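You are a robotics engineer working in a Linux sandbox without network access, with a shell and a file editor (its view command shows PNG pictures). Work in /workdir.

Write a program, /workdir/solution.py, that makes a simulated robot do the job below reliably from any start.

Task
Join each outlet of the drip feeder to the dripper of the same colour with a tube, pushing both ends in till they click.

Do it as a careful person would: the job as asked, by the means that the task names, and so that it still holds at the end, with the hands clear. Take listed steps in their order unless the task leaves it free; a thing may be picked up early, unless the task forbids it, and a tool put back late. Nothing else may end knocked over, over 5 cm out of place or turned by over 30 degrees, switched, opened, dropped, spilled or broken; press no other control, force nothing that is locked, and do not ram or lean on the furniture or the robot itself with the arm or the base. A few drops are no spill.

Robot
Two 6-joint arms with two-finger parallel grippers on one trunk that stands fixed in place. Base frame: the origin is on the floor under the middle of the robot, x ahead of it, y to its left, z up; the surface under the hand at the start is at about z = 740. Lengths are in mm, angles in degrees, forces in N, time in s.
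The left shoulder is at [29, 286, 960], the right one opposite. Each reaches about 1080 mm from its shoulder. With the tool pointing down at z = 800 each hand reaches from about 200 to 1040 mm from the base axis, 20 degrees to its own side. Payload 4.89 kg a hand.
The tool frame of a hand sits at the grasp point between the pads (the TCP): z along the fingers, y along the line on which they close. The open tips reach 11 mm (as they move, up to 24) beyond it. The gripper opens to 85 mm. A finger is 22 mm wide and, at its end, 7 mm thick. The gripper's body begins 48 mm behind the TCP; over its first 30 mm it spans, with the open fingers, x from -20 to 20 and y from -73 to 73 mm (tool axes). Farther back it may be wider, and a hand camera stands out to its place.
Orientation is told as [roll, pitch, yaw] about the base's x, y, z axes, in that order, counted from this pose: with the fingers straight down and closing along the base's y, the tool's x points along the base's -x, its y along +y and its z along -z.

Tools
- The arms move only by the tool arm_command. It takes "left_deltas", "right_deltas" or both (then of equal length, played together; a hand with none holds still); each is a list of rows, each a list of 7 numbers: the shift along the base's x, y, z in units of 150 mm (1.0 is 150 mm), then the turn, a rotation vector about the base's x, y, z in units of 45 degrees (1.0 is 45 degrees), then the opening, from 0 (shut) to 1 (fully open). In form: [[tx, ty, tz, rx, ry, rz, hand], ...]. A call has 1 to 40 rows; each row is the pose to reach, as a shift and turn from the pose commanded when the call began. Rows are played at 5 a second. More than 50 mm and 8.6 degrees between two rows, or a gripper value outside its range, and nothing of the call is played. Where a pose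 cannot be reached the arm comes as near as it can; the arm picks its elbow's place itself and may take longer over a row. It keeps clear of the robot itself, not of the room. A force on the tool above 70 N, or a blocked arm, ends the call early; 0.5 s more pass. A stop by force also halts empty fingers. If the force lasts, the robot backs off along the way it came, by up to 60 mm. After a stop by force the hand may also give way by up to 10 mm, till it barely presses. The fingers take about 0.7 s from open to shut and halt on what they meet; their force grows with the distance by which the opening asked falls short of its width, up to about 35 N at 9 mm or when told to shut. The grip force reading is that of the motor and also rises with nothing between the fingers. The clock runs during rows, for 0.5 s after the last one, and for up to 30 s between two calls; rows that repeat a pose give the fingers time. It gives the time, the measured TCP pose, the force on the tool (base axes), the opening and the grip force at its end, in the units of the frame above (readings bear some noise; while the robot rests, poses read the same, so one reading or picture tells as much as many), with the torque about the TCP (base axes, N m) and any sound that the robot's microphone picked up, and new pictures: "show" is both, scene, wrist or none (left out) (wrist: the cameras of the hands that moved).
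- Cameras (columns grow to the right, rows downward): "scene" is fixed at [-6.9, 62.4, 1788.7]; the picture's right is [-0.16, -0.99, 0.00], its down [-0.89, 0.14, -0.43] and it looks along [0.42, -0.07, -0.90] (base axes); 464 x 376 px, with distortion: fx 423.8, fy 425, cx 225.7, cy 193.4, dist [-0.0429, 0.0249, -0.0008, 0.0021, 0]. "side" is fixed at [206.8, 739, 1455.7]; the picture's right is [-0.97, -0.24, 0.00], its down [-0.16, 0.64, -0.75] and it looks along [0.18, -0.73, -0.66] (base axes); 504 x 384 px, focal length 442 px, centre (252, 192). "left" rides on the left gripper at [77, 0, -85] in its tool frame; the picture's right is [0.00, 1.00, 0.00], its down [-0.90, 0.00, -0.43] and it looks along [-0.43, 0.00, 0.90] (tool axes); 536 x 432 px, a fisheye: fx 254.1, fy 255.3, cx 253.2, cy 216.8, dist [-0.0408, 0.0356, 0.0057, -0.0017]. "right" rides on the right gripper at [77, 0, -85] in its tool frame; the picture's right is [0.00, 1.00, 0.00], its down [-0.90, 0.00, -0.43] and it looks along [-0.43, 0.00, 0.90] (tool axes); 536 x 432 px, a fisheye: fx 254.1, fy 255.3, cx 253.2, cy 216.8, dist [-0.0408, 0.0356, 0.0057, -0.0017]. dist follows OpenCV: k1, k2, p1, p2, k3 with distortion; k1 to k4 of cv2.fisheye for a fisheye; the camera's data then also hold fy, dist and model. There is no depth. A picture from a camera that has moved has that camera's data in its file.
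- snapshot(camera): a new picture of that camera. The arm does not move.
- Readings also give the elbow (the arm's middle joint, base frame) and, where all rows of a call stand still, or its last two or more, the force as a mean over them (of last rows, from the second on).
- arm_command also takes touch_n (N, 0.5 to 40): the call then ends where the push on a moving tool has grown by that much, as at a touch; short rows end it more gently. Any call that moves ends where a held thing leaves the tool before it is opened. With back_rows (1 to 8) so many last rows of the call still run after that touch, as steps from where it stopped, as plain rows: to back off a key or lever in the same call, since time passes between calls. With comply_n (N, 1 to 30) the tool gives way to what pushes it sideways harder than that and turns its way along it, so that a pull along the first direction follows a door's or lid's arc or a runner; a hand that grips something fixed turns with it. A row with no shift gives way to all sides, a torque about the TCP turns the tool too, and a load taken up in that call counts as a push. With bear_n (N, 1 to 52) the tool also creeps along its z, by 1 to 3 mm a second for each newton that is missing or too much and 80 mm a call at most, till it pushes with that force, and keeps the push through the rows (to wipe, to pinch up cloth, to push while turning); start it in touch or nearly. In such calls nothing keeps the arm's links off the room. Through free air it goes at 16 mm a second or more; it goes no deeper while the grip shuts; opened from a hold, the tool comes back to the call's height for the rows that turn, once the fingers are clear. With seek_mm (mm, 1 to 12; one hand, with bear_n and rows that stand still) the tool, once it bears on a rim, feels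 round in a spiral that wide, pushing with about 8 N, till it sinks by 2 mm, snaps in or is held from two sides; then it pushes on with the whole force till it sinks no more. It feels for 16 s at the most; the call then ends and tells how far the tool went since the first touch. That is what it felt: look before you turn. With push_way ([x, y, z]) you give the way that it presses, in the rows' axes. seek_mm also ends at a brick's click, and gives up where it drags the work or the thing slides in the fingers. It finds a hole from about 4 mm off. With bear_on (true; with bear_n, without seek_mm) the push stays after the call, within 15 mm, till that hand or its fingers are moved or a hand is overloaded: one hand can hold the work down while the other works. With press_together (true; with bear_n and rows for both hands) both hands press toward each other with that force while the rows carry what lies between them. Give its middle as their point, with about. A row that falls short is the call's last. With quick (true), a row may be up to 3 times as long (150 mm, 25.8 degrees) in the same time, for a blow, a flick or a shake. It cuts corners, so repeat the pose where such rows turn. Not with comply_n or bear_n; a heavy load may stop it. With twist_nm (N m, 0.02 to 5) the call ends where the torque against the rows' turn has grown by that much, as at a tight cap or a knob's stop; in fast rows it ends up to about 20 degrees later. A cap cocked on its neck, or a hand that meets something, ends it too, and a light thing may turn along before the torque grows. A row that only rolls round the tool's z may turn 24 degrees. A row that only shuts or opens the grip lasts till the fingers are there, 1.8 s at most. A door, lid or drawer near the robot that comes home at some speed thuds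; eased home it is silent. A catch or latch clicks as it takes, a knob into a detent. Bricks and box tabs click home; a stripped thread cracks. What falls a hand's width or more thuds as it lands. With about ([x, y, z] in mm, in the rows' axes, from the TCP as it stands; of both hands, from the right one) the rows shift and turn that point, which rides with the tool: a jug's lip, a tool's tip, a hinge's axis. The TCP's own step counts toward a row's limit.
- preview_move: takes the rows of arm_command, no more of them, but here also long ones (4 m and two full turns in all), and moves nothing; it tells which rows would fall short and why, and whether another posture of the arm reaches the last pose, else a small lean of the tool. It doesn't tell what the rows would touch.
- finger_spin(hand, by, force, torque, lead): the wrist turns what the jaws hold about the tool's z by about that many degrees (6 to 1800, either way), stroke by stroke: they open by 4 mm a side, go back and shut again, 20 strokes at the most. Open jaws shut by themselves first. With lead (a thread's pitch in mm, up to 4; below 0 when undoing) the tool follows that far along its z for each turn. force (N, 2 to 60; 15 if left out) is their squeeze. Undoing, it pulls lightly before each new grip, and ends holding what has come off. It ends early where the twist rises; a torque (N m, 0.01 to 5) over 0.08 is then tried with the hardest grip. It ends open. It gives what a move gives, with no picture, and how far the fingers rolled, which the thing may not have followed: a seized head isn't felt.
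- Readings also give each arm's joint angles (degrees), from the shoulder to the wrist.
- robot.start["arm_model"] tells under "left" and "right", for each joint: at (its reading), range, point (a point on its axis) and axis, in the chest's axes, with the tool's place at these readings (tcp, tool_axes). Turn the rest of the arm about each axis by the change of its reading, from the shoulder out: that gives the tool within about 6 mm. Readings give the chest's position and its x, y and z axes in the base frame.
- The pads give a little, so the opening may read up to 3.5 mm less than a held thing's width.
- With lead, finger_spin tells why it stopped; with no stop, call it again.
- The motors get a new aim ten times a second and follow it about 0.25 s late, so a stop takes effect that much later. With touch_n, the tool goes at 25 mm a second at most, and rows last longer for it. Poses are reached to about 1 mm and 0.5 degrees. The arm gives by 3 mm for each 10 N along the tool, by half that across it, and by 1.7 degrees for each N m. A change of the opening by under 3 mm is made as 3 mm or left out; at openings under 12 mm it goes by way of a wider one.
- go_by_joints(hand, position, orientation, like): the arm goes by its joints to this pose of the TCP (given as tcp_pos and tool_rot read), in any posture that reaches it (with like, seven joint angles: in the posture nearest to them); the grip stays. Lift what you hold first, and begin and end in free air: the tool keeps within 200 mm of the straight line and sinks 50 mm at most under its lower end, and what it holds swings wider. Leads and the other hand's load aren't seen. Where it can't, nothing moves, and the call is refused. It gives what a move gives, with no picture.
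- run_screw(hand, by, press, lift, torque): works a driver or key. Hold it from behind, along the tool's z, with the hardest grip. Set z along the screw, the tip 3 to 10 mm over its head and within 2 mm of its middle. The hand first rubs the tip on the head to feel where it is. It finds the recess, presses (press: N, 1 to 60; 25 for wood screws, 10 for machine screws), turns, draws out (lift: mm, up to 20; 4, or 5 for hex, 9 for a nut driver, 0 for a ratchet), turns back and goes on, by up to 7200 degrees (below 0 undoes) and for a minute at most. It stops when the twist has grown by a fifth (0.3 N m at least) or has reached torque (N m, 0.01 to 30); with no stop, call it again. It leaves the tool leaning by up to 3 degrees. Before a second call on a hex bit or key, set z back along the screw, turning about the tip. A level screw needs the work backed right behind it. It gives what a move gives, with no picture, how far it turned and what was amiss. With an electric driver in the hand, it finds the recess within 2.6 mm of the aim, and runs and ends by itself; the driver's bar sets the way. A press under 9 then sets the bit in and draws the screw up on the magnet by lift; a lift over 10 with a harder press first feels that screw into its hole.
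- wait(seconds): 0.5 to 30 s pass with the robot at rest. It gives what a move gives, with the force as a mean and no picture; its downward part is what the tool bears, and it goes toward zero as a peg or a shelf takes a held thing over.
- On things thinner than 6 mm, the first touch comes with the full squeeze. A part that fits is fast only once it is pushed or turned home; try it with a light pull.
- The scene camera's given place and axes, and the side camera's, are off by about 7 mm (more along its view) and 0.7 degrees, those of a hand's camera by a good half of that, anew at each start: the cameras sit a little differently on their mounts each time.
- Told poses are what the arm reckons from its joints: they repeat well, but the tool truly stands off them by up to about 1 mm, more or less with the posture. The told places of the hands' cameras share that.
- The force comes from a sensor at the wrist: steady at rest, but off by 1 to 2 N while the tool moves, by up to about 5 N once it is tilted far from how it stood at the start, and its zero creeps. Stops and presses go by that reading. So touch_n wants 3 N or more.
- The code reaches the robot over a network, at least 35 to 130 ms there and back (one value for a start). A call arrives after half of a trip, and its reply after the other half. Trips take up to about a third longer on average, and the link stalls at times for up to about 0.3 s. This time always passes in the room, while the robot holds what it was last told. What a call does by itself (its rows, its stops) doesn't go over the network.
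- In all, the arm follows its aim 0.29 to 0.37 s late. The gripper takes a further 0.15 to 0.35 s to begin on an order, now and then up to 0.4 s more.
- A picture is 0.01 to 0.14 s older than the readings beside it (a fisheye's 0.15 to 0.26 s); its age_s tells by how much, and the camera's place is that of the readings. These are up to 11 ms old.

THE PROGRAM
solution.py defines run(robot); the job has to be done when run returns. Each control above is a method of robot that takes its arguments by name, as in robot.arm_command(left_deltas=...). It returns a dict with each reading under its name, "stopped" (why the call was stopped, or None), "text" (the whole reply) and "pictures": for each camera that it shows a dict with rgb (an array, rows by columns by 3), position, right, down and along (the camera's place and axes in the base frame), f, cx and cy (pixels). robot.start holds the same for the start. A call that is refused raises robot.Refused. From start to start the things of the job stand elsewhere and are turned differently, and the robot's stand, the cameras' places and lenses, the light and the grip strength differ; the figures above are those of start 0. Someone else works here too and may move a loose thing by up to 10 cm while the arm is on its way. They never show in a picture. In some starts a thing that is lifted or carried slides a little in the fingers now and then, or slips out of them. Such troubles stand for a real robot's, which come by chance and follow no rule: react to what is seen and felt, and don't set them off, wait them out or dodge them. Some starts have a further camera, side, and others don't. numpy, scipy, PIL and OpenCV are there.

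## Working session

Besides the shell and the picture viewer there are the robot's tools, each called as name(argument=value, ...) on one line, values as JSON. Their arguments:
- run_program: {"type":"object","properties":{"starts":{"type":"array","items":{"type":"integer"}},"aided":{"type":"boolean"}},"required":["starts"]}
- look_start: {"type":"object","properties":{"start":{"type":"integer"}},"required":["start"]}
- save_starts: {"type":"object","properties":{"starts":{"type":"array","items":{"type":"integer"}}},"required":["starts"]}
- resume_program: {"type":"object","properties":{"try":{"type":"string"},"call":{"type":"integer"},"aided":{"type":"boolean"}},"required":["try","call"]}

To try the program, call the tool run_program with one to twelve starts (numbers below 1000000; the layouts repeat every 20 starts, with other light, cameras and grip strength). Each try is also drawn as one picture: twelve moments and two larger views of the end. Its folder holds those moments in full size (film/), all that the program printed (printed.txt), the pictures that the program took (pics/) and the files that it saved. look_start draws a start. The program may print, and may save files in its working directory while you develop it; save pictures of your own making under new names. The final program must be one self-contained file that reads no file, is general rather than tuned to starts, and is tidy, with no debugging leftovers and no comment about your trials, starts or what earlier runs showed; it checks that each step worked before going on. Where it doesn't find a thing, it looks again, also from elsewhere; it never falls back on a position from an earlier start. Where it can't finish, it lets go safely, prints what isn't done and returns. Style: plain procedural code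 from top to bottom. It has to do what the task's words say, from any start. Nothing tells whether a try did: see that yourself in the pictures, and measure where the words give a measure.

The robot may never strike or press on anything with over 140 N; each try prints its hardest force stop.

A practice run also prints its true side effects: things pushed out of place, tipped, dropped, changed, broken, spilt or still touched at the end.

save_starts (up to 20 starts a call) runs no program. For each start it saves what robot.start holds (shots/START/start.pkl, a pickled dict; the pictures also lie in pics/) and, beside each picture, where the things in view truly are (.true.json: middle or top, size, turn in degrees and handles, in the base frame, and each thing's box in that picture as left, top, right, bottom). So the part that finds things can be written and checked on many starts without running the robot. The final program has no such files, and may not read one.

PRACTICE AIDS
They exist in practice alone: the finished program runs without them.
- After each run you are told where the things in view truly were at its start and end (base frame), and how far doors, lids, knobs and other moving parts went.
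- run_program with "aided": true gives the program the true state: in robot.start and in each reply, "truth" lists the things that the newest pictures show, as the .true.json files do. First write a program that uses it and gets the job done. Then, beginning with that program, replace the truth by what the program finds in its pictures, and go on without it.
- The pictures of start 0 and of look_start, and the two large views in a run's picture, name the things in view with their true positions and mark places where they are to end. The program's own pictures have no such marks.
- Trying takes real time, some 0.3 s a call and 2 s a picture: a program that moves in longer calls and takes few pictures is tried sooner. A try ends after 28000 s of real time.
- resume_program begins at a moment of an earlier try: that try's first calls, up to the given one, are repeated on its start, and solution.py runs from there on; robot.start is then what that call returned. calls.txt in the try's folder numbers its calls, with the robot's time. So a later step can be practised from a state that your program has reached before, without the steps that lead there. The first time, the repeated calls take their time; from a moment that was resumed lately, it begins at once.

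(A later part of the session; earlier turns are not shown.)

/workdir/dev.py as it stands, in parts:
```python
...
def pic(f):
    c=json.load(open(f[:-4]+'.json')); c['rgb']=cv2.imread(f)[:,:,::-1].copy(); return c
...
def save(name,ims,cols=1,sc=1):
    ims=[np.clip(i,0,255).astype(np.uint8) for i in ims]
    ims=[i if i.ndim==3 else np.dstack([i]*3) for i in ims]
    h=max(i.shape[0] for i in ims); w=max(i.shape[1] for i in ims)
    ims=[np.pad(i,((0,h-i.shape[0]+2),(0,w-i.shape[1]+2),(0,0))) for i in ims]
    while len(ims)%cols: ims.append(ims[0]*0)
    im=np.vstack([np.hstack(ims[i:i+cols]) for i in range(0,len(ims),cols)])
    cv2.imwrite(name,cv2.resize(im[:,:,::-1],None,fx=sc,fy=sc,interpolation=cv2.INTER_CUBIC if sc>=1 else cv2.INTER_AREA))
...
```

```bash
cd /workdir && sed -n 260,600p src/f_job.py
```

```text
            station = in_frame(job.feeder, np.array(station, float))
            yaw += wrapped(station[3] - yaw)
            frames.append(np.r_[to_base(station, offset), spot[3] + yaw - plug[3]])
        if drag(job, frames, plug):
            return
    raise RuntimeError("there was no room to drag a tube")


def lay_out(job, plug, number, side):
    """Carry the free end of an outlet's tube round in front of the others, and lay it down pointing to one side.

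    One that lies off the mat is only drawn onto it.
    """
    x, y, _ = to_frame(job.feeder, plug[:3])
    first, last = (plug[3] - job.feeder[3]) % 360, 180 - 80 * side
    if x < MAT_EDGE:
        return drag_plug(job, plug, [(-170, y, lift, first) for lift in (45, 2)])
    far = np.clip(OUTLETS[number][1] + 340 * side, -400, 400)
    drag_plug(job, plug, [(np.clip(x, -200, -180), y, 80, first), (-200, (y + far) / 2, 190, (first + last) / 2),
                          (-135, far - 35 * side, 170, last), (-92, far, 60, last), (-92, far, 2, last)])


def tube_crossing(job, x):
    """The frame at which a tube best shows to cross a line along the mat, or None."""
    ys, slants, ticks = np.arange(-450, 450, 1.5), np.arange(-60, 61, 7.5), np.arange(-30, 16, 3.0)
    middles = to_base(job.room, grid([x], ys, [0])[0, :, 0])
    lines = ticks[:, None] * np.array([heading(job.room[3] + 180 + slant) for slant in slants])[:, None]
    cells = ((middles[:, None] + lines.reshape(-1, 3) - job.mat.points[0, 0])[..., 1::-1] / 1.5).astype(np.float32)
    darkness = np.minimum(cv2.remap(job.mat.black, cells, None, cv2.INTER_LINEAR) / 0.6, 1)
    darkness = darkness.reshape(len(ys), len(slants), -1).mean(-1)
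    place, slant = np.unravel_index(darkness.argmax(), darkness.shape)
    note("overhang", ys[place], slants[slant], "dark %.2f" % darkness.max())
    return np.r_[middles[place], job.room[3] + 180 + slants[slant]] if darkness.max() > 0.6 else None


def haul_in(job, number):
    """Lift the tube that runs from an outlet over the mat's edge, and lay it along the mat to the right."""
    anchor, yaw = to_base(job.feeder, OUTLETS[number] - (GRIP + COLLAR) * X), job.room[3] + 180
    for x in (-222, -200, -180):
        start = tube_crossing(job, x)
        if start is None:
            raise RuntimeError("the free end of a tube was not seen")
        slack = 0.93 * distance(start[:3], anchor)
        high, wide = (to_base(np.r_[anchor, job.room[3]], slack * unit(np.array(way))) for way in ([-3, -2, 10], [-5, -8, 4]))
        down = to_base(np.r_[anchor[:2], job.room[2:]], [-90, -np.sqrt(slack ** 2 - 80 ** 2), 2])
        if drag(job, [start, start + [0, 0, 40, 0], np.r_[high, yaw + 60], np.r_[wide, yaw + 90], np.r_[down, yaw + 85]]):
            return
    raise RuntimeError("there was no room to haul in a tube")


# ---------------------------------------------------------------- pushing a plug home

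STANDOFF = 6
ON_RIM, ASKEW = 2.0, 4.5  # a barb stops before these depths when it misses the hole or enters it askew
PROBES = 2.5 * np.array([(0, 0), (1, 0), (-1, 0), (0, 1), (0, -1), (2, 0), (-2, 0),
                         (1, 1), (1, -1), (-1, 1), (-1, -1), (3, 0), (-3, 0)])


def feel_in(job, start, way, ways_across):
    """Push the held plug on from a pose till it clicks, misses, jams or slides; gives how deep it got."""
    hand = job.carrier
    carry(job, [start])
    free, grip = force_on(job, hand), job.reply[hand + "_gripper_force"]
    for stride in (9, 2, 3, 3, 3, 2, 2, 2):
        felt = ways_across @ (force_on(job, hand) - free)
        press_to(job, hand, job.aim[hand] + stride * way + 0.25 * felt @ ways_across, 3)
        depth, load = (job.pose[hand] - start)[:3] @ way - STANDOFF, (free - force_on(job, hand)) @ way
        note("  push 0 0 depth %.1f load %.1f" % (depth, load), ways_across @ (force_on(job, hand) - free), job.clicked)
        if job.clicked or load > (7 if depth < ON_RIM else 13 if depth < ASKEW else 0.65 * grip if depth < 10.5 else 15):
            break
    return depth


def regrip(job, pose):
    set_grip(job, job.carrier, OPEN)
    move(job, {job.carrier: [pose]}, 10)
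    set_grip(job, job.carrier, SHUT)


def push_from_behind(job, socket, yaw, pitch):
    """Drive a half-seated plug home with the fingers shut behind its grip, rocking it if it sits askew."""
    hand, way, up = job.carrier, heading(yaw, pitch), heading(yaw, pitch + 90)
    here = job.pose[hand]
    tip = here[:3] + tool_axes(here) @ plug_point(job.held, BARB)
    behind = tip + ((socket - tip) @ way - GRIP - COLLAR) * way - 3 * up
    for extra in (0, 3):
        regrip(job, pose_with(FINGER_TOE, behind - extra * way, here[3:]))
        note("  behind", job.reply[hand + "_width"], force_on(job, hand))
        if not holds_plug(job, hand):
            break
    start, free = job.pose[hand][:3], force_on(job, hand)
    for rock in (0, 0, 0, 0, 2, 2, 2, -4, -2, -2, -2, -2, -2):
        felt = force_on(job, hand) - free
        if job.clicked or (job.pose[hand][:3] - start) @ way > 10:
            break
        if felt @ up * np.sign(rock) > -6:
            press_to(job, hand, job.aim[hand] + rock * up + min(3.5, (27 + felt @ way) / 3) * way, 3)
            note("  push 9", rock, "depth %.1f load %.1f" % ((job.pose[hand][:3] - start) @ way, (free - force_on(job, hand)) @ way), (force_on(job, hand) - free) @ np.c_[up], job.clicked)


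def push_home(job, socket, yaw, pitch):
    """Push the held plug into a socket till it clicks, feeling round for the hole and the angle if need be."""
    way, ways_across = heading(yaw, pitch), np.array([heading(yaw, pitch + 90), heading(yaw + 90)])
    job.clicked, depth = False, 0
    for probe, lean in product(PROBES, (0, -8, 8)):
        if lean and depth < ON_RIM:
            continue
        note("  probe", probe, lean)
        start = holding(job, socket - STANDOFF * way + probe @ ways_across, yaw, pitch + lean)
        depth = feel_in(job, start, way, ways_across)
        if depth > ASKEW and not job.clicked:
            push_from_behind(job, socket, yaw, pitch)
        if job.clicked:
            return
        if depth > ASKEW:
            regrip(job, shifted(start, (STANDOFF + 7) * way))
        press_to(job, job.carrier, start[:3], 3)
        if depth > ASKEW:
            break
    raise RuntimeError("a plug did not go into its socket")


def aim_at_socket(job, place, yaw, along, radii):
    """Where a socket shows beside the held plug."""
    view, aside = look(job, job.carrier), heading(yaw + 90)
    drift = see_held(job, view)
    seen, clarity = find_socket(view, place, aside, along, radii, 9)
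    note("  socket", (seen - place) @ turn(Z, yaw), "clarity %.2f drift %.1f" % (clarity, drift))
    if clarity < 0.04 or distance(seen, place) > 7:
        job.located = False
        raise RuntimeError("a socket was not where it had been seen")
    return seen - drift * aside


def hold_feeder(job, hand, y):
    """Press down on the feeder's top, as nearly in line with an outlet as there is room for."""
    s = SIDE[hand]
    for aside, x, tilt, roll in ((20, 75, -15, 15), (40, 75, -15, 20), (60, 70, -10, 25),
                                 (90, 65, 0, 30), (120, 55, 5, 35), (160, 50, 10, 40)):
        place = np.array([x, np.clip(y + s * aside, -42, 105), FEEDER_SIZE[2] + 5])
        pose = in_frame(job.feeder, pose_with(FINGER_END, place, [0, tilt, -s * roll]))
        way = [shifted(pose, 80 * Z), shifted(pose, 10 * Z)]
        if room_for(job, hand, way) > 3 and joints_for(job, hand, shifted(pose, -12 * Z), job.joints[hand]) is not None:
            break
    else:
        raise RuntimeError("there was no room to hold the feeder")
    job.grip[hand] = SHUT
    move(job, {hand: way})
    free, axis = force_on(job, hand), tool_axes(pose)[:, 2]
    press_to(job, hand, pose[:3] - 12 * Z, touch_n=6)
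    for _ in range(4):
        missing = 45 - (force_on(job, hand) - free)[2]
        if missing < 7:
            note("  hold", force_on(job, hand) - free, place, tilt, roll)
            return
        press_to(job, hand, job.aim[hand] - 0.18 * missing * (axis * axis[2] + Z), 6)
    raise RuntimeError("the feeder's top was not felt")


def plug_into_outlet(job, number):
    """Bring the held plug down in front of an outlet, over any tubes there, and push it home.

    From far to the left it goes high, so that the tube has no slack to shove its other end with.
    """
    hand, yaw, pose = job.carrier, job.feeder[3], job.pose[job.carrier]
    outlet = to_base(job.feeder, OUTLETS[number])
    frame = np.r_[outlet, yaw]
    x, y, _ = to_frame(frame, pose[:3])
    ahead = holding(job, outlet - 15 * heading(yaw), yaw, 0)
    for height, back in product((50, 90, 130), (55, 90)):
        way = [np.r_[pose[:2], outlet[2] + height + 18, pose[3:]]]
        if y > 170:
            way += [holding(job, to_base(frame, [min(x, -110), y - 20, 150]), (yaw + 3 * pose[3]) / 4, 10),
                    holding(job, to_base(frame, [-75, y / 2, 210]), yaw, 20)]
        way += [holding(job, to_base(frame, [-back, 0, height]), 0.3 * yaw + 0.7 * way[-1][3], 0, -GRIP),
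                shifted(ahead, (height - 10) * Z), ahead]
        if room_for(job, hand, way, plug_boxes(job)) > 2:
            break
    else:
        raise RuntimeError("there was no room to carry a plug to its outlet")
    note("outlet", number, height, back)
    carry(job, way)
    outlet = aim_at_socket(job, outlet, yaw, Z, OUTLET_RADII)
    hold_feeder(job, OTHER[hand], OUTLETS[number][1])
    push_home(job, outlet, yaw, 0)
    job.filled.add(number)
    let_go(job, hand)
    press_to(job, OTHER[hand], job.aim[OTHER[hand]] + 60 * Z, 20)


TUBE_REACH = 375


def plan_to_dripper(job, number, swing):
    """The roomiest way to a dripper that swings this far out in front of it: its room, poses and last yaw."""
    hand, pose, dripper = job.carrier, job.pose[job.carrier], job.drippers[number]
    anchor = to_base(job.feeder, OUTLETS[job.outlet_for[number]] - 30 * X)
    rope = np.sqrt(max(TUBE_REACH ** 2 - distance(anchor[:2], dripper[:2]) ** 2, 0))
    height = np.clip(anchor[2] + rope - BARB - GRIP - COLLAR - dripper[2], 35, 110)
    x, y, _ = to_frame(job.room, pose[:3] + tool_axes(pose) @ job.held[:3])
    lifted = to_base(job.room, [min(x, 50 - swing), y, DRIPPER_HEIGHT + height - 20])
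    wide, front = (dripper + height * Z - out * heading(job.room[3]) for out in (swing, 110))
    lifted, wide, front = (anchor + (place - anchor) * min(1, (TUBE_REACH - 30) / distance(place, anchor))
                           for place in (lifted, wide, front))
    boxes, plans = plug_boxes(job), [(-100, [], 0)]
    for yaw in np.arange(-60, 61, 7.5):
        end = holding(job, dripper - 10 * Z, yaw, -90)
        if gap_to_boxes(balls_at(end), fixture_boxes(job) + boxes) > 3:
            way = [holding(job, lifted, pose[3], -25, 0), holding(job, wide, (pose[3] + yaw) / 2, -50),
                   holding(job, front, yaw, -70), holding(job, dripper + height * Z, yaw, -90),
                   holding(job, dripper + 35 * Z, yaw, -90)]
            plans.append((room_for(job, hand, way + [end, backed_off(end), risen(job, backed_off(end))], boxes), way, yaw))
    return max(plans, key=lambda plan: min(plan[0], 8) - abs(plan[2] - 55 * SIDE[hand]) / 40)


def plug_into_dripper(job, number):
    """Carry the held plug round and over the other tubes as far as its own allows, and push it home from above."""
    hand = job.carrier
    crowded = any(6 + other in job.filled for other in range(6) if other // 3 == number // 3)
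    for swing in (240, 200, 165, 130) if crowded else (130,):
        room, way, yaw = plan_to_dripper(job, number, swing)
        if room > 2:
            break
    else:
        raise RuntimeError("there was no room to carry a plug to its dripper")
    note("dripper", number, "yaw", yaw, "room %.0f swing %.0f" % (room, swing))
    carry(job, way)
    push_home(job, aim_at_socket(job, job.drippers[number], yaw, heading(yaw), DRIPPER_RADII), yaw, -90)
    job.filled.add(6 + number)
    let_go(job, hand)


# ---------------------------------------------------------------- the job

def start_tube(job, number):
    """Plug a stray plug, or else the nearest unused tube, into an outlet.

    A folded tube springs open as it slides. One that has far to go along the mat's edge is first
    dragged by its outer plug, so that it opens away from the edge.
    """
    outlet, plugs = OUTLETS[number], job.mat.singles[:1]
    if not plugs and not job.mat.tubes:
        raise RuntimeError("no unused tube was seen")
    if not plugs:
        tube = min(job.mat.tubes, key=lambda tube: min(distance(to_frame(job.feeder, plug[:3]), outlet) for plug in tube))
        plugs = sorted(tube, key=lambda plug: -to_frame(job.feeder, plug[:3])[0])
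        x, y, _ = to_frame(job.feeder, plugs[0][:3]) - outlet
        if not job.dragged and y < -190 - 1.35 * x:
            drag_plug(job, plugs[1], [(-165, outlet[1] + 15, lift, 90) for lift in (25, 2)])
            job.dragged = True
            return
    for plug in plugs:
        for hand in hands_for(job, plug):
            stance = plan_grasp(job, hand, plug, (15, 25, 8))
            if stance is not None:
                pick(job, hand, plug, stance)
                plug_into_outlet(job, number)
                job.dragged = False
                return
    drag_plug(job, plugs[0], [(-130, outlet[1] + 20, lift, 90) for lift in (60, 2)])


def finish_tube(job, number):
    """Plug the free end of an outlet's tube into its dripper.

    It is first laid out anew if it cannot be taken, or if it points away from the dripper's side
    and the tube would twist into a loop.
    """
    outlet, hand = job.outlet_for[number], HANDS[number // 3]
    if not job.mat.singles:
        return haul_in(job, outlet)
    plug, stance = job.mat.singles[0], None
    if -45 < SIDE[hand] * wrapped(plug[3] - job.feeder[3]) < 150:
        stance = plan_grasp(job, hand, plug, (32, 36, 28))
    if stance is None:
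        return lay_out(job, plug, outlet, SIDE[hand])
    pick(job, hand, plug, stance)
    plug_into_dripper(job, number)


def clear_hands(job):
    """Lay a held plug back where it was taken, open both hands and take them to rest."""
    for hand in sorted(HANDS, key=lambda hand: hand != job.carrier):
        set_grip(job, hand, job.grip[hand])
    if job.carrier:
        hand, job.carrier = job.carrier, None
        go_rest(job, OTHER[hand])
        if holds_plug(job, hand):
            reached = distance(np.array(job.trail)[:, :3], job.pose[hand][:3]).argmin()
            move(job, {hand: job.trail[max(reached - 2, 0)::-1]}, 35)
        let_go(job, hand)
    for hand in HANDS:
        set_grip(job, hand, OPEN)
    if job.room is not None:
        go_rest(job, *HANDS)


def empty_sockets(job):
    """The sockets still to fill, in an order in which each tube stays clear of the next ones."""
    sockets = [socket for number in (2, 0, 4, 3, 1, 5) for socket in (job.outlet_for[number], 6 + number)]
    return [socket for socket in sockets if socket not in job.filled]


def next_step(job):
    """Look at how things stand and take the next step; tells whether the job was already done."""
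    if not job.located:
        survey(job)
        checkpoint(job)
    go_rest(job, *HANDS)
    if job.popped:
        recheck_sockets(job)
    look_over(job)
    sockets = empty_sockets(job)
    if sockets and sockets[0] < 6:
        start_tube(job, sockets[0])
    elif sockets:
        finish_tube(job, sockets[0] - 6)
    return not sockets
```

```bash
cd /workdir && cat show.py brief.py rep.py y5.py y7.py; python3 brief.py 032_start6017 032_start345602
```

```text
import sys,re,cv2,glob,numpy as np
# compact log
def compact(run,t0=0):
    out=[];push=[]
    for l in open(f'runs/{run}/printed.txt'):
        l=l.rstrip()
        if re.match(r'(left|right|chest|t:)',l) or l.startswith('....') or ' survey ' in l or 'drippers [[' in l or ' seated {' in l: continue
        m=re.match(r'\s*(\d+) +(.*)',l)
        if m and int(m[1])<t0: continue
        b=m[2] if m else l
        p=re.match(r'push (\S+) (\S+) depth (\S+) load (\S+) .* (True|False)',b)
        if p:
            key=f'({float(p[1]):g},{float(p[2]):g})'
            if not push or push[-1][0]!=key: push.append([key])
            push[-1].append(f'{p[3]}/{float(p[4]):.0f}'+('!' if p[5]=='True' else '')); continue
        if push: out.append('     push '+' '.join(' '.join(x) for x in push)); push=[]
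        b=re.sub(r'\s+',' ',b).replace('[ ','[').replace('-0. ','0 ').replace('. ',' ').replace(', ',' ')
        if m and (re.match(r'(fit|near|down|grip|in hand|socket|hold|checkpoint|behind|probe|heard)',b)) and out: out[-1]+=' | '+b
        else: out.append((m[1]+' ' if m else '')+b)
    return out
def maps(fs,name='v/a.png',cols=2):
    ims=[]
    for f in fs:
        im=cv2.imread(f)[:250,40:680].copy(); cv2.putText(im,f[5:],(2,12),0,.45,(0,0,255)); ims.append(im)
    while len(ims)%cols: ims.append(ims[0]*0)
    cv2.imwrite(name,np.vstack([np.hstack(ims[i:i+cols]) for i in range(0,len(ims),cols)]))
if __name__=='__main__':
    print('\n'.join(compact(sys.argv[1],int(sys.argv[2]) if len(sys.argv)>2 else 0)))
import sys,re
from show import compact
for run in sys.argv[1:]:
    L=compact(run); out=[]
    txt=open(f'runs/{run}/printed.txt').read()
    f=lambda p:[float(x) for x in re.findall(p,txt)]
    print('==',run,L[-1][-45:],'| min match near %.2f fit %.2f hand %.2f | max tip %.1f | min clarity %.2f | probes %d behind %d | overs %d | maxload %.0f'%(min(f(r'near \[.*match (\S+)')),min(f(r'fit \[.*match (\S+)')),min(f(r'in hand.*match (\S+)')),max(map(abs,f(r'tip (\S+)'))),min(f(r'clarity (\S+)')),txt.count('probe'),txt.count('behind'),txt.count(' over '),max(f(r'load (\S+)'))),set(re.findall(r'heard (.*)',txt)))
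    print('   ',' '.join(re.sub(r'\s+',' ',l.strip())[:90] for l in txt.split('\n') if re.search(r'Trouble|short t|overhang|seated|near only|drag left',l)))
    print('    singles',[ [round(float(x)) for x in (m[0],m[1],m[3])] for m in [s.split(',') for s in re.findall(r'sure \S+ \[\[([^\]]*)\]',txt)]])
from dev import *
import dev, os, re
dev.show_map=lambda *a: None
dev.note=print
np.set_printoptions(suppress=True,precision=2,linewidth=200)
def states(run):
    return [pickle.load(open(f,'rb'))[1] for f in sorted(glob.glob(f'runs/{run}/state_*.pkl'))]
def pics(run):
    return sorted(glob.glob(f'runs/{run}/pics/*.png'),key=lambda f:int(os.path.basename(f).split('_')[0]))
def view_of(job,f):
    h='left' if 'left' in os.path.basename(f) else 'right'
    return make_view(pic(f),h,job.offsets[h],job.gains[h])
def overs(run):
    """(job, views, time) of each look_over"""
    S=states(run); P=pics(run)
    ts=sorted(int(f[-8:-4]) for f in glob.glob(f'runs/{run}/map_*.png'))
    log=[(int(m[1]),) for l in open(f'runs/{run}/printed.txt') if (m:=re.match(r'\s*(\d+) over',l))]
    sc=[i for i,f in enumerate(P) if 'scene' in f and not os.path.basename(f).startswith('000')]
    calls={int(l.split()[0]):float(l.split()[1]) for l in open(f'runs/{run}/calls.txt') if l.split()[0].isdigit()}
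    snaps=[float(l.split()[1]) for l in open(f'runs/{run}/calls.txt') if 'snapshot' in l]
    P=[f for f in P if not os.path.basename(f).startswith('000')]
    for i,f in enumerate(P):
        if 'scene' in f and i<len(snaps):
            t=snaps[i]; s=[x for x in S if x['reply']['t']<t]
            if not s: continue
            job=SimpleNamespace(**s[-1]); job.mat=SimpleNamespace(tubes=[x[:2] for x in job.mat.tubes])
            yield job,[view_of(job,g) for g in P[i-2:i]],t
def local(job, plug): return np.r_[to_frame(job.room, plug[:3]), plug[3] - job.room[3], plug[4]].round(1).tolist()
dev.local=local
from rep import *
import x3
dev.note=print
real=dev.room_for
def detail(job,hand,stops,boxes=()):
    r0=real(job,hand,stops,boxes)
    if r0>0: return r0
    angles, other = job.joints[hand], OTHER[hand]
    others = np.vstack([link_balls(job, other, job.joints[other]), balls_at(job.pose[other])[BULK]])
    fixtures = fixture_boxes(job)+list(boxes)
    bounds = [(job.room, [-330, -2000, -500], [2000, 2000, 0]), (np.zeros(4), [-2000, -2000, 0], [2000, job.wall, 2000])]
    for pose in steps(job.pose[hand], stops, 60, 12):
        a = joints_for(job, hand, pose, angles); L=np.r_[to_frame(job.room,pose[:3]),pose[3:]].round()
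        if a is None: print(hand,'unreach',L,angles.round()); return r0
        angles=a
        tool, links = balls_at(pose), link_balls(job, hand, angles)
        bulk = np.vstack([links, tool[BULK]])
        between = distance(bulk[:, None, :3], others[:, :3]) - bulk[:, 3:] - others[:, 3]
        r=np.array([gap_to_boxes(tool, fixtures), gap_to_boxes(bulk, bounds),gap_to_boxes(links, fixtures) - 10, between.min() - 20])
        if r.min()<0: print(hand,L,r.round(),angles.round()); return r0
    return r0
dev.room_for=detail
exec(open('src/c_tubes.py').read(),vars(dev))
if __name__=='__main__':
  for job,views,t in overs(sys.argv[1]):
    if abs(t-float(sys.argv[2]))<3:
        job.mat=sort_plugs(job,views); job.f=0; job.tubegrip=False
        print([local(job,p) for p in job.mat.singles],job.mat.sure)
        go_rest(job,*HANDS)
        s=empty_sockets(job)[0]
        start_tube(job,s) if s<6 else finish_tube(job,s-6)
from rep import *
import time
for run in sys.argv[1:]:
  for job,views,t in overs(run):
    t0=time.time(); m=sort_plugs(job,views); print(run,t,len(m.tubes),'%.2f'%m.sure,[local(job,p) for p in m.singles],'%.1fs'%(time.time()-t0))
== 032_start6017 667 filled [0 1 3 4 5 6 8 9 10] | min match near 0.83 fit 0.81 hand 0.70 | max tip 2.1 | min clarity 0.19 | probes 10 behind 1 | overs 23 | maxload 18 {'snap'}
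    Trouble: a plug did not go into its socket Trouble: there was no room to drag a tube Trouble: there was no room to drag a tube Trouble: there was no room to drag a tube
    singles [[-100, 80, 76], [-198, 169, 88], [-149, -49, 96], [-126, -420, -113], [-161, 61, 76], [-123, -393, -112], [-111, 332, 61], [10, 209, -6], [-13, 212, 174], [-14, 212, 172]]
== 032_start345602 869 filled [0 1 2 3 4 5 6 7 8 9 10] | min match near 0.01 fit 0.58 hand 0.81 | max tip 2.6 | min clarity 0.21 | probes 12 behind 3 | overs 31 | maxload 18 {'snap'}
    Trouble: a plug did not go into its socket 681 near only [-174.8, 204.7, -2.9, 175.8, -29.9] match 0.26 Trouble: a plug did not lie between the fingers as it had been seen 730 short t: 729.7 Trouble: an arm fell short of its goal Trouble: there was no room to drag a tube Trouble: there was no room to drag a tube Trouble: there was no room to drag a tube Trouble: there was no room to drag a tube
    singles [[-101, 80, 78], [-198, 168, 89], [-149, -44, 92], [-123, -423, -111], [-165, 58, 78], [-111, -396, -109], [-112, 330, 61], [-190, 387, 91], [-158, 206, 160], [-157, 206, 173], [-157, 205, 150], [-148, 217, 159], [-146, 218, 171], [-146, 216, 150], [-148, 217, 158], [-146, 217, 171], [-146, 215, 150], [-19, 193, 195], [-19, 194, 194], [2, 199, 14], [-18, 193, 194]]
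```

```bash
cd /workdir && python3 show.py 032_start6017 380 | cut -c1-220 | head -120; ls runs/032_start6017
```

```text
381 near [-84.5 -72.2 6.0 71.5 -0.3] match 0.90 | near flat [-84.5 -72.2 6.0 71.5 -0.0] match 0.90 | down [0 -0.2 -0.1 0.3 0 0.4] [-0.7 0 -0.8] | grip 12.9 held [-14.7 0 23.7 180 8 ] y -0.0
385 outlet 1 50 55 | in hand [0 -0.5 1.3 0 -0.2] tip 1.3 match 0.78 | socket [0 0.4 0.3] clarity 0.34 drift 0.5 | hold [-3.2 10.5 41.4] [75 -40 125.] -15 15 | probe [0 0.] 0
     push (0,0) 2.9/-0 3.9/2 6.4/7 9.0/9 10.3/13 | heard snap
     push (0,0) 13.9/8! | checkpoint call 348
414 over 2 tubes sure 0.94 [[-160.7 61.2 6.5 75.6 -0.0]]
414 drag right [-163.5 50.5 24 ] [-90.1 -389.2 26 ] yaw -104 to 81 tilt 0 | grip 12.9 [-0.5 0.3 1.8] | checkpoint call 362
443 over 2 tubes sure 0.95 [[-123.2 -392.9 6.5 -112.5 -0.0]]
443 pick [-123.2 -392.9 6.5 -112.5 -0.0] right 32 0 -111.8651912398105 | fit [-123.5 -393.4 6.4 -113.5 2.8] match 0.88 | near [-123.4 -393.4 5.7 -112.4 -0.7] match 0.88 | near flat [-123.4 -393.5 5.8 -112.4 -0.0] match 0
458 dripper 3 yaw -30.0 room 13 swing 240 | in hand [0 -0.7 1.6 0 2.6] tip 2.1 match 0.86 | socket [-0.1 0.3 0 ] clarity 0.78 drift 0.7 | probe [0 0.] 0
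     push (0,0) 2.4/1 4.0/5 6.4/6 7.8/10 | heard snap
     push (0,0) 11.9/7! | checkpoint call 399
484 over 2 tubes sure 0.95 []
484 pick [-57.0 384.9 6.5 88.9 -0.0] left 15 0 89.51688329906455 | fit [-56.6 386.5 4.3 91.2 5.7] match 0.88 | near [-57.9 384.5 6.3 89.4 -2.8] match 0.84 | near flat [-57.9 384.8 6.5 89.5 -0.0] match 0.83 | down [0.3 0.
498 outlet 5 50 55 | in hand [0 -0.5 0.2 0 4.4] tip 1.1 match 0.80 | socket [0 0.2 0.6] clarity 0.32 drift 0.5 | hold [-6 -8.8 42.3] [75 80 125.] -15 15 | probe [0 0.] 0
     push (0,0) 3.1/2 4.0/5 6.5/6 7.2/12 9.2/16 | heard snap
     push (0,0) 14.1/9! | checkpoint call 435
531 over 1 tubes sure 0.95 [[-110.6 332.0 6.5 61.3 -0.0]]
531 pick [-110.6 332.0 6.5 61.3 -0.0] left 32 0 61.92792846710097 | fit [-110.3 332.3 5.2 59.9 -9.4] match 0.83 | near [-109.0 334.9 4.0 62.0 -6.9] match 0.83 | near flat [-107.9 337.1 3.7 63.0 -0.0] match 0.78 | down [-
545 dripper 1 yaw 30.0 room 13 swing 240 | in hand [0 0.2 -0.8 0 2.6] tip -0.2 match 0.82 | socket [0.6 0 0 ] clarity 0.73 drift -0.2 | probe [0 0.] 0
     push (0,0) 3.0/-0 5.1/-0 6.1/6 6.3/16 8.3/18 | behind 0.0 [-0.1 -1 -1.3]
     push (9,0) 3.9/0 7.2/1 10.2/0
Trouble: a plug did not go into its socket
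588 over 1 tubes sure -0.18 []
592 over 1 tubes sure -0.04 []
597 over 1 tubes sure 0.40 [[10.1 208.9 6.5 -6.5 -0.0]]
602 over 1 tubes sure -0.06 []
Trouble: there was no room to drag a tube
633 over 1 tubes sure -0.05 []
637 over 1 tubes sure -0.05 []
642 over 1 tubes sure 0.77 [[-13.4 211.8 6.5 173.8 0.0]]
Trouble: there was no room to drag a tube
650 over 1 tubes sure -0.05 []
654 over 1 tubes sure -0.05 []
660 over 1 tubes sure 0.78 [[-13.5 212.3 6.5 172.5 0.0]]
Trouble: there was no room to drag a tube
667 filled [0 1 3 4 5 6 8 9 10]
calls.txt
film
film.png
map_0061.png
map_0107.png
map_0151.png
map_0195.png
map_0234.png
map_0279.png
map_0307.png
map_0350.png
map_0370.png
map_0413.png
map_0443.png
map_0483.png
map_0531.png
map_0587.png
map_0591.png
map_0596.png
map_0602.png
map_0633.png
map_0637.png
map_0641.png
map_0649.png
map_0654.png
map_0659.png
pics
printed.txt
solution.py
state_053.pkl
state_089.pkl
state_134.pkl
state_170.pkl
state_209.pkl
state_244.pkl
state_258.pkl
state_300.pkl
state_313.pkl
state_348.pkl
state_362.pkl
state_399.pkl
state_435.pkl
```

```bash
cd /workdir && python3 show.py 032_start345602 480 | cut -c1-420 | head -70; grep -n "" runs/032_start6017/printed.txt | sed -n '/531 *pick/,/588 *over/p' | cut -c1-200 | head -60
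```

```text
481 in hand [0 -0.9 1.3 0 4.3] tip 2.2 match 0.88 | socket [0.3 0.4 0 ] clarity 0.67 drift 0.9 | probe [0 0.] 0
     push (0,0) 2.6/4 3.6/6 6.0/6 7.0/12 | heard snap
     push (0,0) 11.8/9! | checkpoint call 397
495 over 2 tubes sure 0.94 []
495 pick [-57.2 385.0 6.5 90.2 0.0] left 15 0 87.98678977923703 | fit [-56.6 386.6 4.3 89.8 2.2] match 0.87 | near [-57.4 385.4 6.1 88.4 -2.4] match 0.89 | near flat [-57.5 385.7 6.3 88.8 -0.0] match 0.88 | down [-1 -0.1 0.4 0 0.1 -0.2] [-0.3 -0.6 0.4] | grip 13.2 held [-14 0 25.1 180 15.1] y -0.8
510 outlet 5 50 55 | in hand [0 0 1.7 0 4.3] tip 2.6 match 0.83 | socket [0 -0.7 0.6] clarity 0.48 drift 0.0 | hold [-8.1 -10.5 40.6] [75 80 125.] -15 15 | probe [0 0.] 0
     push (0,0) 2.9/0 4.5/3 6.2/6 8.8/8 10.2/12 11.8/9 | heard snap
     push (0,0) 14.8/8! | checkpoint call 435
544 over 1 tubes sure 0.94 [[-111.5 329.7 6.5 61.3 -0.0]]
544 pick [-111.5 329.7 6.5 61.3 -0.0] left 32 0 59.135026565121564 | fit [-111.0 330.2 5.0 58.7 -9.1] match 0.78 | near [-109.8 332.4 4.0 59.7 -7.2] match 0.79 | near flat [-108.5 334.4 3.7 60.2 -0.0] match 0.75 | down [0.1 -0.2 0.8 0 -0.1 -0.2] [-0.4 -0.7 -0.4] | grip 12.8 held [-8.9 0 33.7 180 31.9] y 0.3
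557 dripper 1 yaw 30.0 room 13 swing 240 | in hand [0 0.1 -1.2 0 2.3] tip -0.7 match 0.82 | socket [1.5 -0.3 0 ] clarity 0.97 drift -0.1 | probe [0 0.] 0
     push (0,0) 4.5/-0 5.5/0 6.3/6 6.4/14 8.0/18 | behind 0.0 [-2.1 -0.6 -0.1]
     push (9,0) 2.9/-1 6.9/-0 9.9/0 13.7/0
Trouble: a plug did not go into its socket
598 over 1 tubes sure -0.05 []
602 over 1 tubes sure 0.96 [[-189.5 386.7 6.5 91.1 0.0]]
604 pick [-189.5 386.7 6.5 91.1 0.0] left 32 0 88.87962247051496 | fit [-189.2 386.3 5.6 89.0 -1.8] match 0.90 | near [-189.2 385.1 6.7 88.8 -4.1] match 0.89 | near flat [-189.1 386.5 6.5 88.8 -0.0] match 0.88 | down [1.4 -0.2 0.3 -0.1 -0.1 0.3] [0 -0.3 -1.2] | grip 12.8 held [-10.7 0 31.1 180 31.9] y 1.4
618 dripper 1 yaw 30.0 room 11 swing 240 | in hand [0 -0.2 0.3 0 2 ] tip 0.7 match 0.88 | socket [1.8 -0.3 0 ] clarity 1.01 drift 0.2 | probe [0 0.] 0
     push (0,0) 2.8/-1 4.4/1 6.4/5 8.5/5 9.9/10 10.6/15 | heard snap
     push (0,0) 14.9/10! | checkpoint call 519
643 over 0 tubes sure -0.06 [[-158.2 205.6 6.5 160.2 0.0]]
647 over 0 tubes sure -0.06 [[-157.0 205.6 6.5 173.1 0.0]]
652 over 1 tubes sure 0.00 []
656 over 0 tubes sure -0.05 [[-156.6 204.8 6.5 150.5 0.0]]
669 pick [-159.6 205.9 6.5 163.6 0.0] right 15 0 161.42724679170647 | fit [-161.4 205.8 4.1 179.2 17.5] match 0.58 | near [-159.3 206.1 -2.9 174.2 -29.6] match 0.01 | near only [-174.8 204.7 -2.9 175.8 -29.9] match 0.26
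Trouble: a plug did not lie between the fingers as it had been seen
696 over 0 tubes sure -0.07 [[-147.6 217.1 6.5 158.9 0.0]]
700 over 0 tubes sure -0.07 [[-146.3 217.5 6.5 170.6 0.0]]
704 over 1 tubes sure 0.00 []
709 over 0 tubes sure -0.06 [[-146.0 215.5 6.5 150.1 0.0]]
716 pick [-150.1 218.7 6.5 159.7 0.0] left 25 16 157.49696792589094 | fit [-147.9 217.4 6.3 160.9 -39.9] match 0.83
730 short t: 729.7
Trouble: an arm fell short of its goal
742 over 0 tubes sure -0.08 [[-147.7 217.3 6.5 158.0 0.0]]
746 over 0 tubes sure -0.07 [[-145.8 217.4 6.5 170.8 0.0]]
750 over 1 tubes sure 0.40 []
754 over 0 tubes sure -0.07 [[-145.8 215.4 6.5 150.3 0.0]]
768 pick [-150.3 218.3 6.5 160.9 0.0] right 15 0 158.73330674149872 | fit [-145.4 217.4 5.9 161.1 -42.1] match 0.84 | near [-144.6 216.8 8.1 161.0 -41.6] match 0.88 | down [0.8 -0.9 -0.1 -0.3 0 -0.3] [0.9 0.4 0.7] | grip 12.8 held [-14 0 24.6 180 15 ] y -0.7
784 outlet 2 50 55 | in hand [0 -0.6 -1.7 0 -2.7] tip -2.2 match 0.88 | socket [0 0.5 0.7] clarity 0.21 drift 0.6 | hold [-3.1 12.3 41.8] [75 20 125.] -15 20 | probe [0 0.] 0
     push (0,0) 3.1/0 4.0/3 6.5/5 9.1/6 10.5/12 11.0/15 | heard snap
     push (0,0) 15.2/9! | checkpoint call 676
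822 over 0 tubes sure 0.79 [[-18.8 193.4 6.5 194.8 0.0]]
Trouble: there was no room to drag a tube
828 over 0 tubes sure 0.78 [[-19.1 193.5 6.5 193.5 0.0]]
Trouble: there was no room to drag a tube
834 over 0 tubes sure 0.78 [[2.4 199.0 6.5 14.4 -0.0]]
Trouble: there was no room to drag a tube
865 over 0 tubes sure 0.80 [[-18.3 193.3 6.5 193.5 0.0]]
Trouble: there was no room to drag a tube
869 filled [0 1 2 3 4 5 6 7 8 9 10]
193:  531 pick [-110.6, 332.0, 6.5, 61.3, -0.0] left 32 0 61.92792846710097
194:  537   fit [-110.3, 332.3, 5.2, 59.9, -9.4] match 0.83
195:  541   near [-109.0, 334.9, 4.0, 62.0, -6.9] match 0.83
196:  541   near flat [-107.9, 337.1, 3.7, 63.0, -0.0] match 0.78
197:  543   down [-0.5 -0.1  0.6 -0.1 -0.2 -0.3] [ 0.6 -0.6  0.3]
198:  544   grip 12.9 held [ -9.4  -0.   33.6 180.   31.8] y -0.3
199:  545 dripper 1 yaw 30.0 room 13 swing 240
200:  555   in hand [-0.   0.2 -0.8 -0.   2.6] tip -0.2 match 0.82
201:  555   socket [ 0.6  0.  -0. ] clarity 0.73 drift -0.2
202:  555   probe [0. 0.] 0
203:  558   push 0 0 depth 3.0 load -0.3 [-0.   0.1] False
204:  559   push 0 0 depth 5.1 load -0.1 [-0.2 -0.3] False
205:  560   push 0 0 depth 6.1 load 6.1 [-0.6  0.1] False
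206:  561   push 0 0 depth 6.3 load 16.2 [ 0.3 -0.3] False
207:  562   push 0 0 depth 8.3 load 18.4 [0.7 0.4] False
208:  567   behind 0.0 [-0.1 -1.  -1.3]
209:  568   push 9 0 depth 3.9 load 0.5 [-0.1] False
210:  569   push 9 0 depth 7.2 load 0.6 [0.1] False
211:  570   push 9 0 depth 10.2 load 0.5 [-0.5] False
212:Trouble: a plug did not go into its socket
213:  588 over 1 tubes sure -0.18 []
```

```bash
cd /workdir && for r in runs/03[012]*; do echo -n "$(basename $r | cut -c5-) "; grep -B6 "dripper 1 yaw" $r/printed.txt | grep -E "pick|fit|near" | head -4 | sed -E 's/^ *[0-9]+ +//; s/left 32.*//; s/, /,/g; s/match //' | tr '\n' '|'; grep -A9 "dripper 1 yaw" $r/printed.txt | grep push | head -3| awk '{printf " %s/%s",$6,$8}'; echo; done
```

```text
start81 pick [-112.3,332.5,6.5,61.5,-0.0] |fit [-111.9,332.8,5.2,60.0,-6.7] 0.85|near [-111.6,333.9,4.7,61.2,-6.3] 0.84|near flat [-110.8,335.2,4.8,61.6,-0.0] 0.82| 3.6/-0.4 4.5/2.5 7.1/4.9
start84 pick [-111.8,329.8,6.5,61.0,-0.0] |fit [-111.6,329.6,6.5,59.7,-8.7] 0.84|near [-111.3,330.3,6.4,60.5,-6.3] 0.84|near flat [-110.7,331.2,6.7,60.4,-0.0] 0.80| 2.7/1.1 3.8/3.7 6.9/4.3
start85 pick [-110.9,332.4,6.5,60.7,-0.0] |fit [-110.8,331.9,6.8,58.9,-9.1] 0.85|near [-109.1,334.6,5.0,60.9,-6.6] 0.85|near flat [-108.2,335.9,5.1,60.9,-0.0] 0.82| 2.8/0.2 5.1/1.2 6.9/4.6
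start96 pick [-110.1,330.3,6.5,61.4,-0.0] |fit [-110.0,330.9,5.4,60.6,-7.1] 0.85|near [-109.8,331.7,5.5,60.9,-5.8] 0.85|near flat [-109.1,333.0,5.6,61.5,-0.0] 0.82| 2.1/-0.5 4.3/0.1 6.9/5.2
start86 pick [-109.6,336.6,6.5,61.1,-0.0] |fit [-109.5,336.7,6.2,59.6,-10.0] 0.84|near [-108.1,339.0,4.7,61.4,-7.7] 0.84|near flat [-106.9,340.8,4.7,61.7,-0.0] 0.80| 3.6/0.2 5.1/1.6 5.2/9.5
start87 pick [-110.5,329.8,6.5,60.6,-0.0] |fit [-110.3,329.9,6.2,59.1,-6.7] 0.86|near [-110.0,330.8,6.1,59.5,-6.5] 0.84|near flat [-108.8,332.5,6.0,59.9,-0.0] 0.81| 3.0/0.1 4.5/2.2 6.4/6.0
start88 pick [-110.9,330.9,6.5,59.3,-0.0] |fit [-110.8,330.6,6.1,58.2,-8.7] 0.84|near [-109.9,332.3,5.3,59.7,-6.4] 0.84|near flat [-109.2,333.5,5.6,59.9,-0.0] 0.81| 3.4/-0.5 4.9/2.3 6.4/5.7
start89 pick [-110.5,330.0,6.5,60.1,-0.0] |fit [-110.1,330.1,5.5,58.1,-9.1] 0.81|near [-109.8,331.5,5.2,59.4,-7.9] 0.81|near flat [-108.4,333.5,4.9,60.0,-0.0] 0.77| 3.0/-0.0 5.0/1.4 6.9/4.9
start91 pick [-112.2,333.9,6.5,62.0,-0.0] |fit [-112.0,333.4,6.9,60.4,-8.7] 0.80|near [-110.3,335.8,5.4,61.2,-6.6] 0.81|near flat [-109.3,337.4,5.4,61.5,-0.0] 0.77| 2.6/-0.0 4.6/1.2 6.5/4.0
start92 pick [-110.9,332.2,6.5,61.2,-0.0] |fit [-110.6,331.7,6.5,59.7,-7.7] 0.84|near [-109.8,333.1,5.6,60.7,-5.7] 0.84|near flat [-109.1,334.2,5.6,61.1,-0.0] 0.82| 2.8/0.5 4.0/3.7 6.4/5.4
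start94 pick [-109.5,329.7,6.5,60.7,-0.0] |fit [-109.0,330.4,5.1,58.1,-9.4] 0.84|near [-108.7,331.8,5.0,59.8,-6.9] 0.83|near flat [-107.6,333.6,4.9,60.2,-0.0] 0.79| 3.0/0.5 4.2/3.0 6.6/4.3
start95 pick [-112.3,333.3,6.5,61.7,-0.0] |fit [-112.0,333.7,5.0,60.7,-7.0] 0.86|near [-111.0,335.3,4.4,61.3,-5.3] 0.85|near flat [-110.4,336.3,4.4,61.7,-0.0] 0.83| 3.5/-0.4 4.0/3.3 6.9/4.0
start1000 pick [-109.5,335.3,6.5,61.3,-0.0] |fit [-109.2,335.6,5.8,59.4,-8.7] 0.85|near [-108.9,336.9,5.4,60.6,-8.0] 0.86|near flat [-107.9,338.7,5.4,60.8,-0.0] 0.81| 2.5/-0.4 4.5/1.2 6.6/4.6
start123403 pick [-110.6,330.2,6.5,61.2,-0.0] |fit [-110.4,330.3,5.1,59.7,-7.2] 0.86|near [-109.4,332.0,4.8,60.5,-4.7] 0.86|near flat [-108.7,333.0,4.7,60.8,-0.0] 0.83| 3.4/-0.3 5.2/2.2 6.6/5.9
start2002 pick [-112.7,328.0,6.5,60.9,-0.0] |fit [-112.5,327.4,6.9,59.0,-7.4] 0.87|near [-109.4,330.9,4.3,60.2,-4.5] 0.86|near flat [-108.7,331.9,4.3,60.5,-0.0] 0.85| 3.1/-0.4 5.1/-0.4 8.1/1.4
start234510 pick [-111.3,335.0,6.5,60.9,-0.0] |fit [-110.9,335.0,6.4,58.9,-7.5] 0.85|near [-109.8,336.6,5.3,59.8,-6.6] 0.85|near flat [-108.8,338.1,5.2,60.4,-0.0] 0.82| 2.6/0.4 4.6/1.8 6.6/6.3
start3003 pick [-111.1,332.5,6.5,61.1,-0.0] |fit [-110.8,333.1,5.2,59.6,-6.4] 0.84|near [-111.4,333.3,5.7,59.7,-7.4] 0.84|near flat [-110.2,335.0,5.6,59.9,-0.0] 0.80| 2.6/0.5 4.2/3.0 5.9/6.7
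start345602 pick [-111.5,329.7,6.5,61.3,-0.0] |fit [-111.0,330.2,5.0,58.7,-9.1] 0.78|near [-109.8,332.4,4.0,59.7,-7.2] 0.79|near flat [-108.5,334.4,3.7,60.2,-0.0] 0.75| 4.5/-0.2 5.5/0.4 6.3/5.5
start4010 pick [-110.7,331.0,6.5,61.4,-0.0] |fit [-110.5,331.4,5.9,60.1,-7.6] 0.86|near [-109.0,333.7,4.7,61.0,-5.6] 0.87|near flat [-108.4,334.7,4.9,61.7,-0.0] 0.84| 2.4/0.3 3.9/3.6 4.1/13.3
start456717 pick [-110.0,334.8,6.5,60.0,-0.0] |fit [-109.7,334.6,6.1,58.1,-7.4] 0.87|near [-109.5,335.7,5.6,58.5,-7.5] 0.85|near flat [-108.1,337.6,5.4,58.8,-0.0] 0.81| 3.5/0.2 4.4/5.5 7.2/4.8
start5013 pick [-112.8,334.4,6.5,61.9,-0.0] |fit [-112.8,334.0,7.9,60.4,-9.0] 0.87|near [-110.8,336.7,5.8,61.3,-7.2] 0.88|near flat [-109.9,338.1,5.8,61.2,-0.0] 0.82| 3.0/0.0 4.9/1.8 6.8/5.4
start6017 pick [-110.6,332.0,6.5,61.3,-0.0] |fit [-110.3,332.3,5.2,59.9,-9.4] 0.83|near [-109.0,334.9,4.0,62.0,-6.9] 0.83|near flat [-107.9,337.1,3.7,63.0,-0.0] 0.78| 3.0/-0.3 5.1/-0.1 6.1/6.1
start7018 pick [-111.6,330.9,6.5,61.2,-0.0] |fit [-111.3,330.6,7.5,59.4,-7.0] 0.85|near [-109.7,333.1,5.9,60.9,-6.3] 0.85|near flat [-108.8,334.3,6.0,61.0,-0.0] 0.83| 3.2/-0.1 4.8/1.1 6.4/4.4
start8019 pick [-111.5,332.8,6.5,61.4,-0.0] |fit [-111.2,333.4,5.2,60.1,-6.8] 0.85|near [-111.2,334.1,5.1,60.8,-6.4] 0.88|near flat [-110.5,335.3,5.3,60.9,-0.0] 0.84| 3.4/-0.2 4.9/1.9 6.8/5.6
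```

```bash
cd /workdir && cat dev.py; grep -n snapshot runs/032_start6017/calls.txt | awk '$2>525 && $2<600' | cut -c1-100; ls runs/032_start6017/pics | sed -n '1,400p' | tail -60 | head -50 | tr '\n' ' '
```

```text
import glob, json, pickle, sys
import numpy as np, cv2
exec(''.join(open(f).read() for f in sorted(glob.glob('/workdir/src/[a-y]_*.py'))))
def pic(f):
    c=json.load(open(f[:-4]+'.json')); c['rgb']=cv2.imread(f)[:,:,::-1].copy(); return c
def start(i): return pickle.load(open(f'/workdir/shots/{i}/start.pkl','rb'))
def true_frames():
    import kin
    return [np.r_[o,y] for o,y in kin.frames()]
def save(name,ims,cols=1,sc=1):
    ims=[np.clip(i,0,255).astype(np.uint8) for i in ims]
    ims=[i if i.ndim==3 else np.dstack([i]*3) for i in ims]
    h=max(i.shape[0] for i in ims); w=max(i.shape[1] for i in ims)
    ims=[np.pad(i,((0,h-i.shape[0]+2),(0,w-i.shape[1]+2),(0,0))) for i in ims]
    while len(ims)%cols: ims.append(ims[0]*0)
    im=np.vstack([np.hstack(ims[i:i+cols]) for i in range(0,len(ims),cols)])
    cv2.imwrite(name,cv2.resize(im[:,:,::-1],None,fx=sc,fy=sc,interpolation=cv2.INTER_CUBIC if sc>=1 else cv2.INTER_AREA))
def fake_job(i,F=None):
    F=F or true_frames()
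    job=new_job(SimpleNamespace(start=start(i))); job.feeder=job.room=F[i]
    job.drippers=to_base(F[i],[[30,s*y,80.5] for s in (1,-1) for y in (207,287,367)])
    v=make_view(job.reply['pictures']['right'],'right',np.zeros(6),np.ones(3))
    job.wall=find_wall(make_view(v.lens,'right',np.zeros(6),white_gains(v,grid(np.arange(300,700,8.),np.arange(-400,400,8.),[740])[:,:,0])),F[i])
    if i==10: job.wall=F[i][1]-570
    return job
def teleport(job,hand,stops):
    for p in steps(job.pose[hand],stops,60,12):
        q=joints_for(job,hand,p,job.joints[hand])
        if q is None: return False
        job.joints[hand]=q; job.pose[hand]=p
    return True

DEV=SimpleNamespace(job=None)

def in_reach(*a): return True
438:438 530.0 s snapshot
440:440 531.1 s snapshot
441:441 531.9 s snapshot
445:445 536.7 s snapshot
448:448 541.2 s snapshot
466:466 555.3 s snapshot
492:492 586.7 s snapshot
494:494 587.8 s snapshot
497:497 590.5 s snapshot
499:499 591.6 s snapshot
502:502 595.8 s snapshot
504:504 596.9 s snapshot
460_left.json 460_left.png 479_left.json 479_left.png 481_right.json 481_right.png 482_scene.json 482_scene.png 486_left.json 486_left.png 489_left.json 489_left.png 507_left.json 507_left.png 534_left.json 534_left.png 536_right.json 536_right.png 540_left.json 540_left.png 542_right.json 542_right.png 545_left.json 545_left.png 547_right.json 547_right.png 550_left.json 550_left.png 552_right.json 552_right.png 553_scene.json 553_scene.png 566_left.json 566_left.png 568_right.json 568_right.png 572_left.json 572_left.png 574_right.json 574_right.png 577_left.json 577_left.png 579_right.json 579_right.png 580_scene.json 580_scene.png 587_left.json 587_left.png 589_right.json 589_right.png 
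```

```bash
cd /workdir && python3 - <<'E'
from dev import *
ims=[]
for f in ['486_left','489_left','507_left']:
    p=pic(f'runs/032_start6017/pics/{f}.png'); ims.append(p['rgb'][60:330,120:390])
save('v/a.png',ims,3,2)
E
```

```text
(no output)
```

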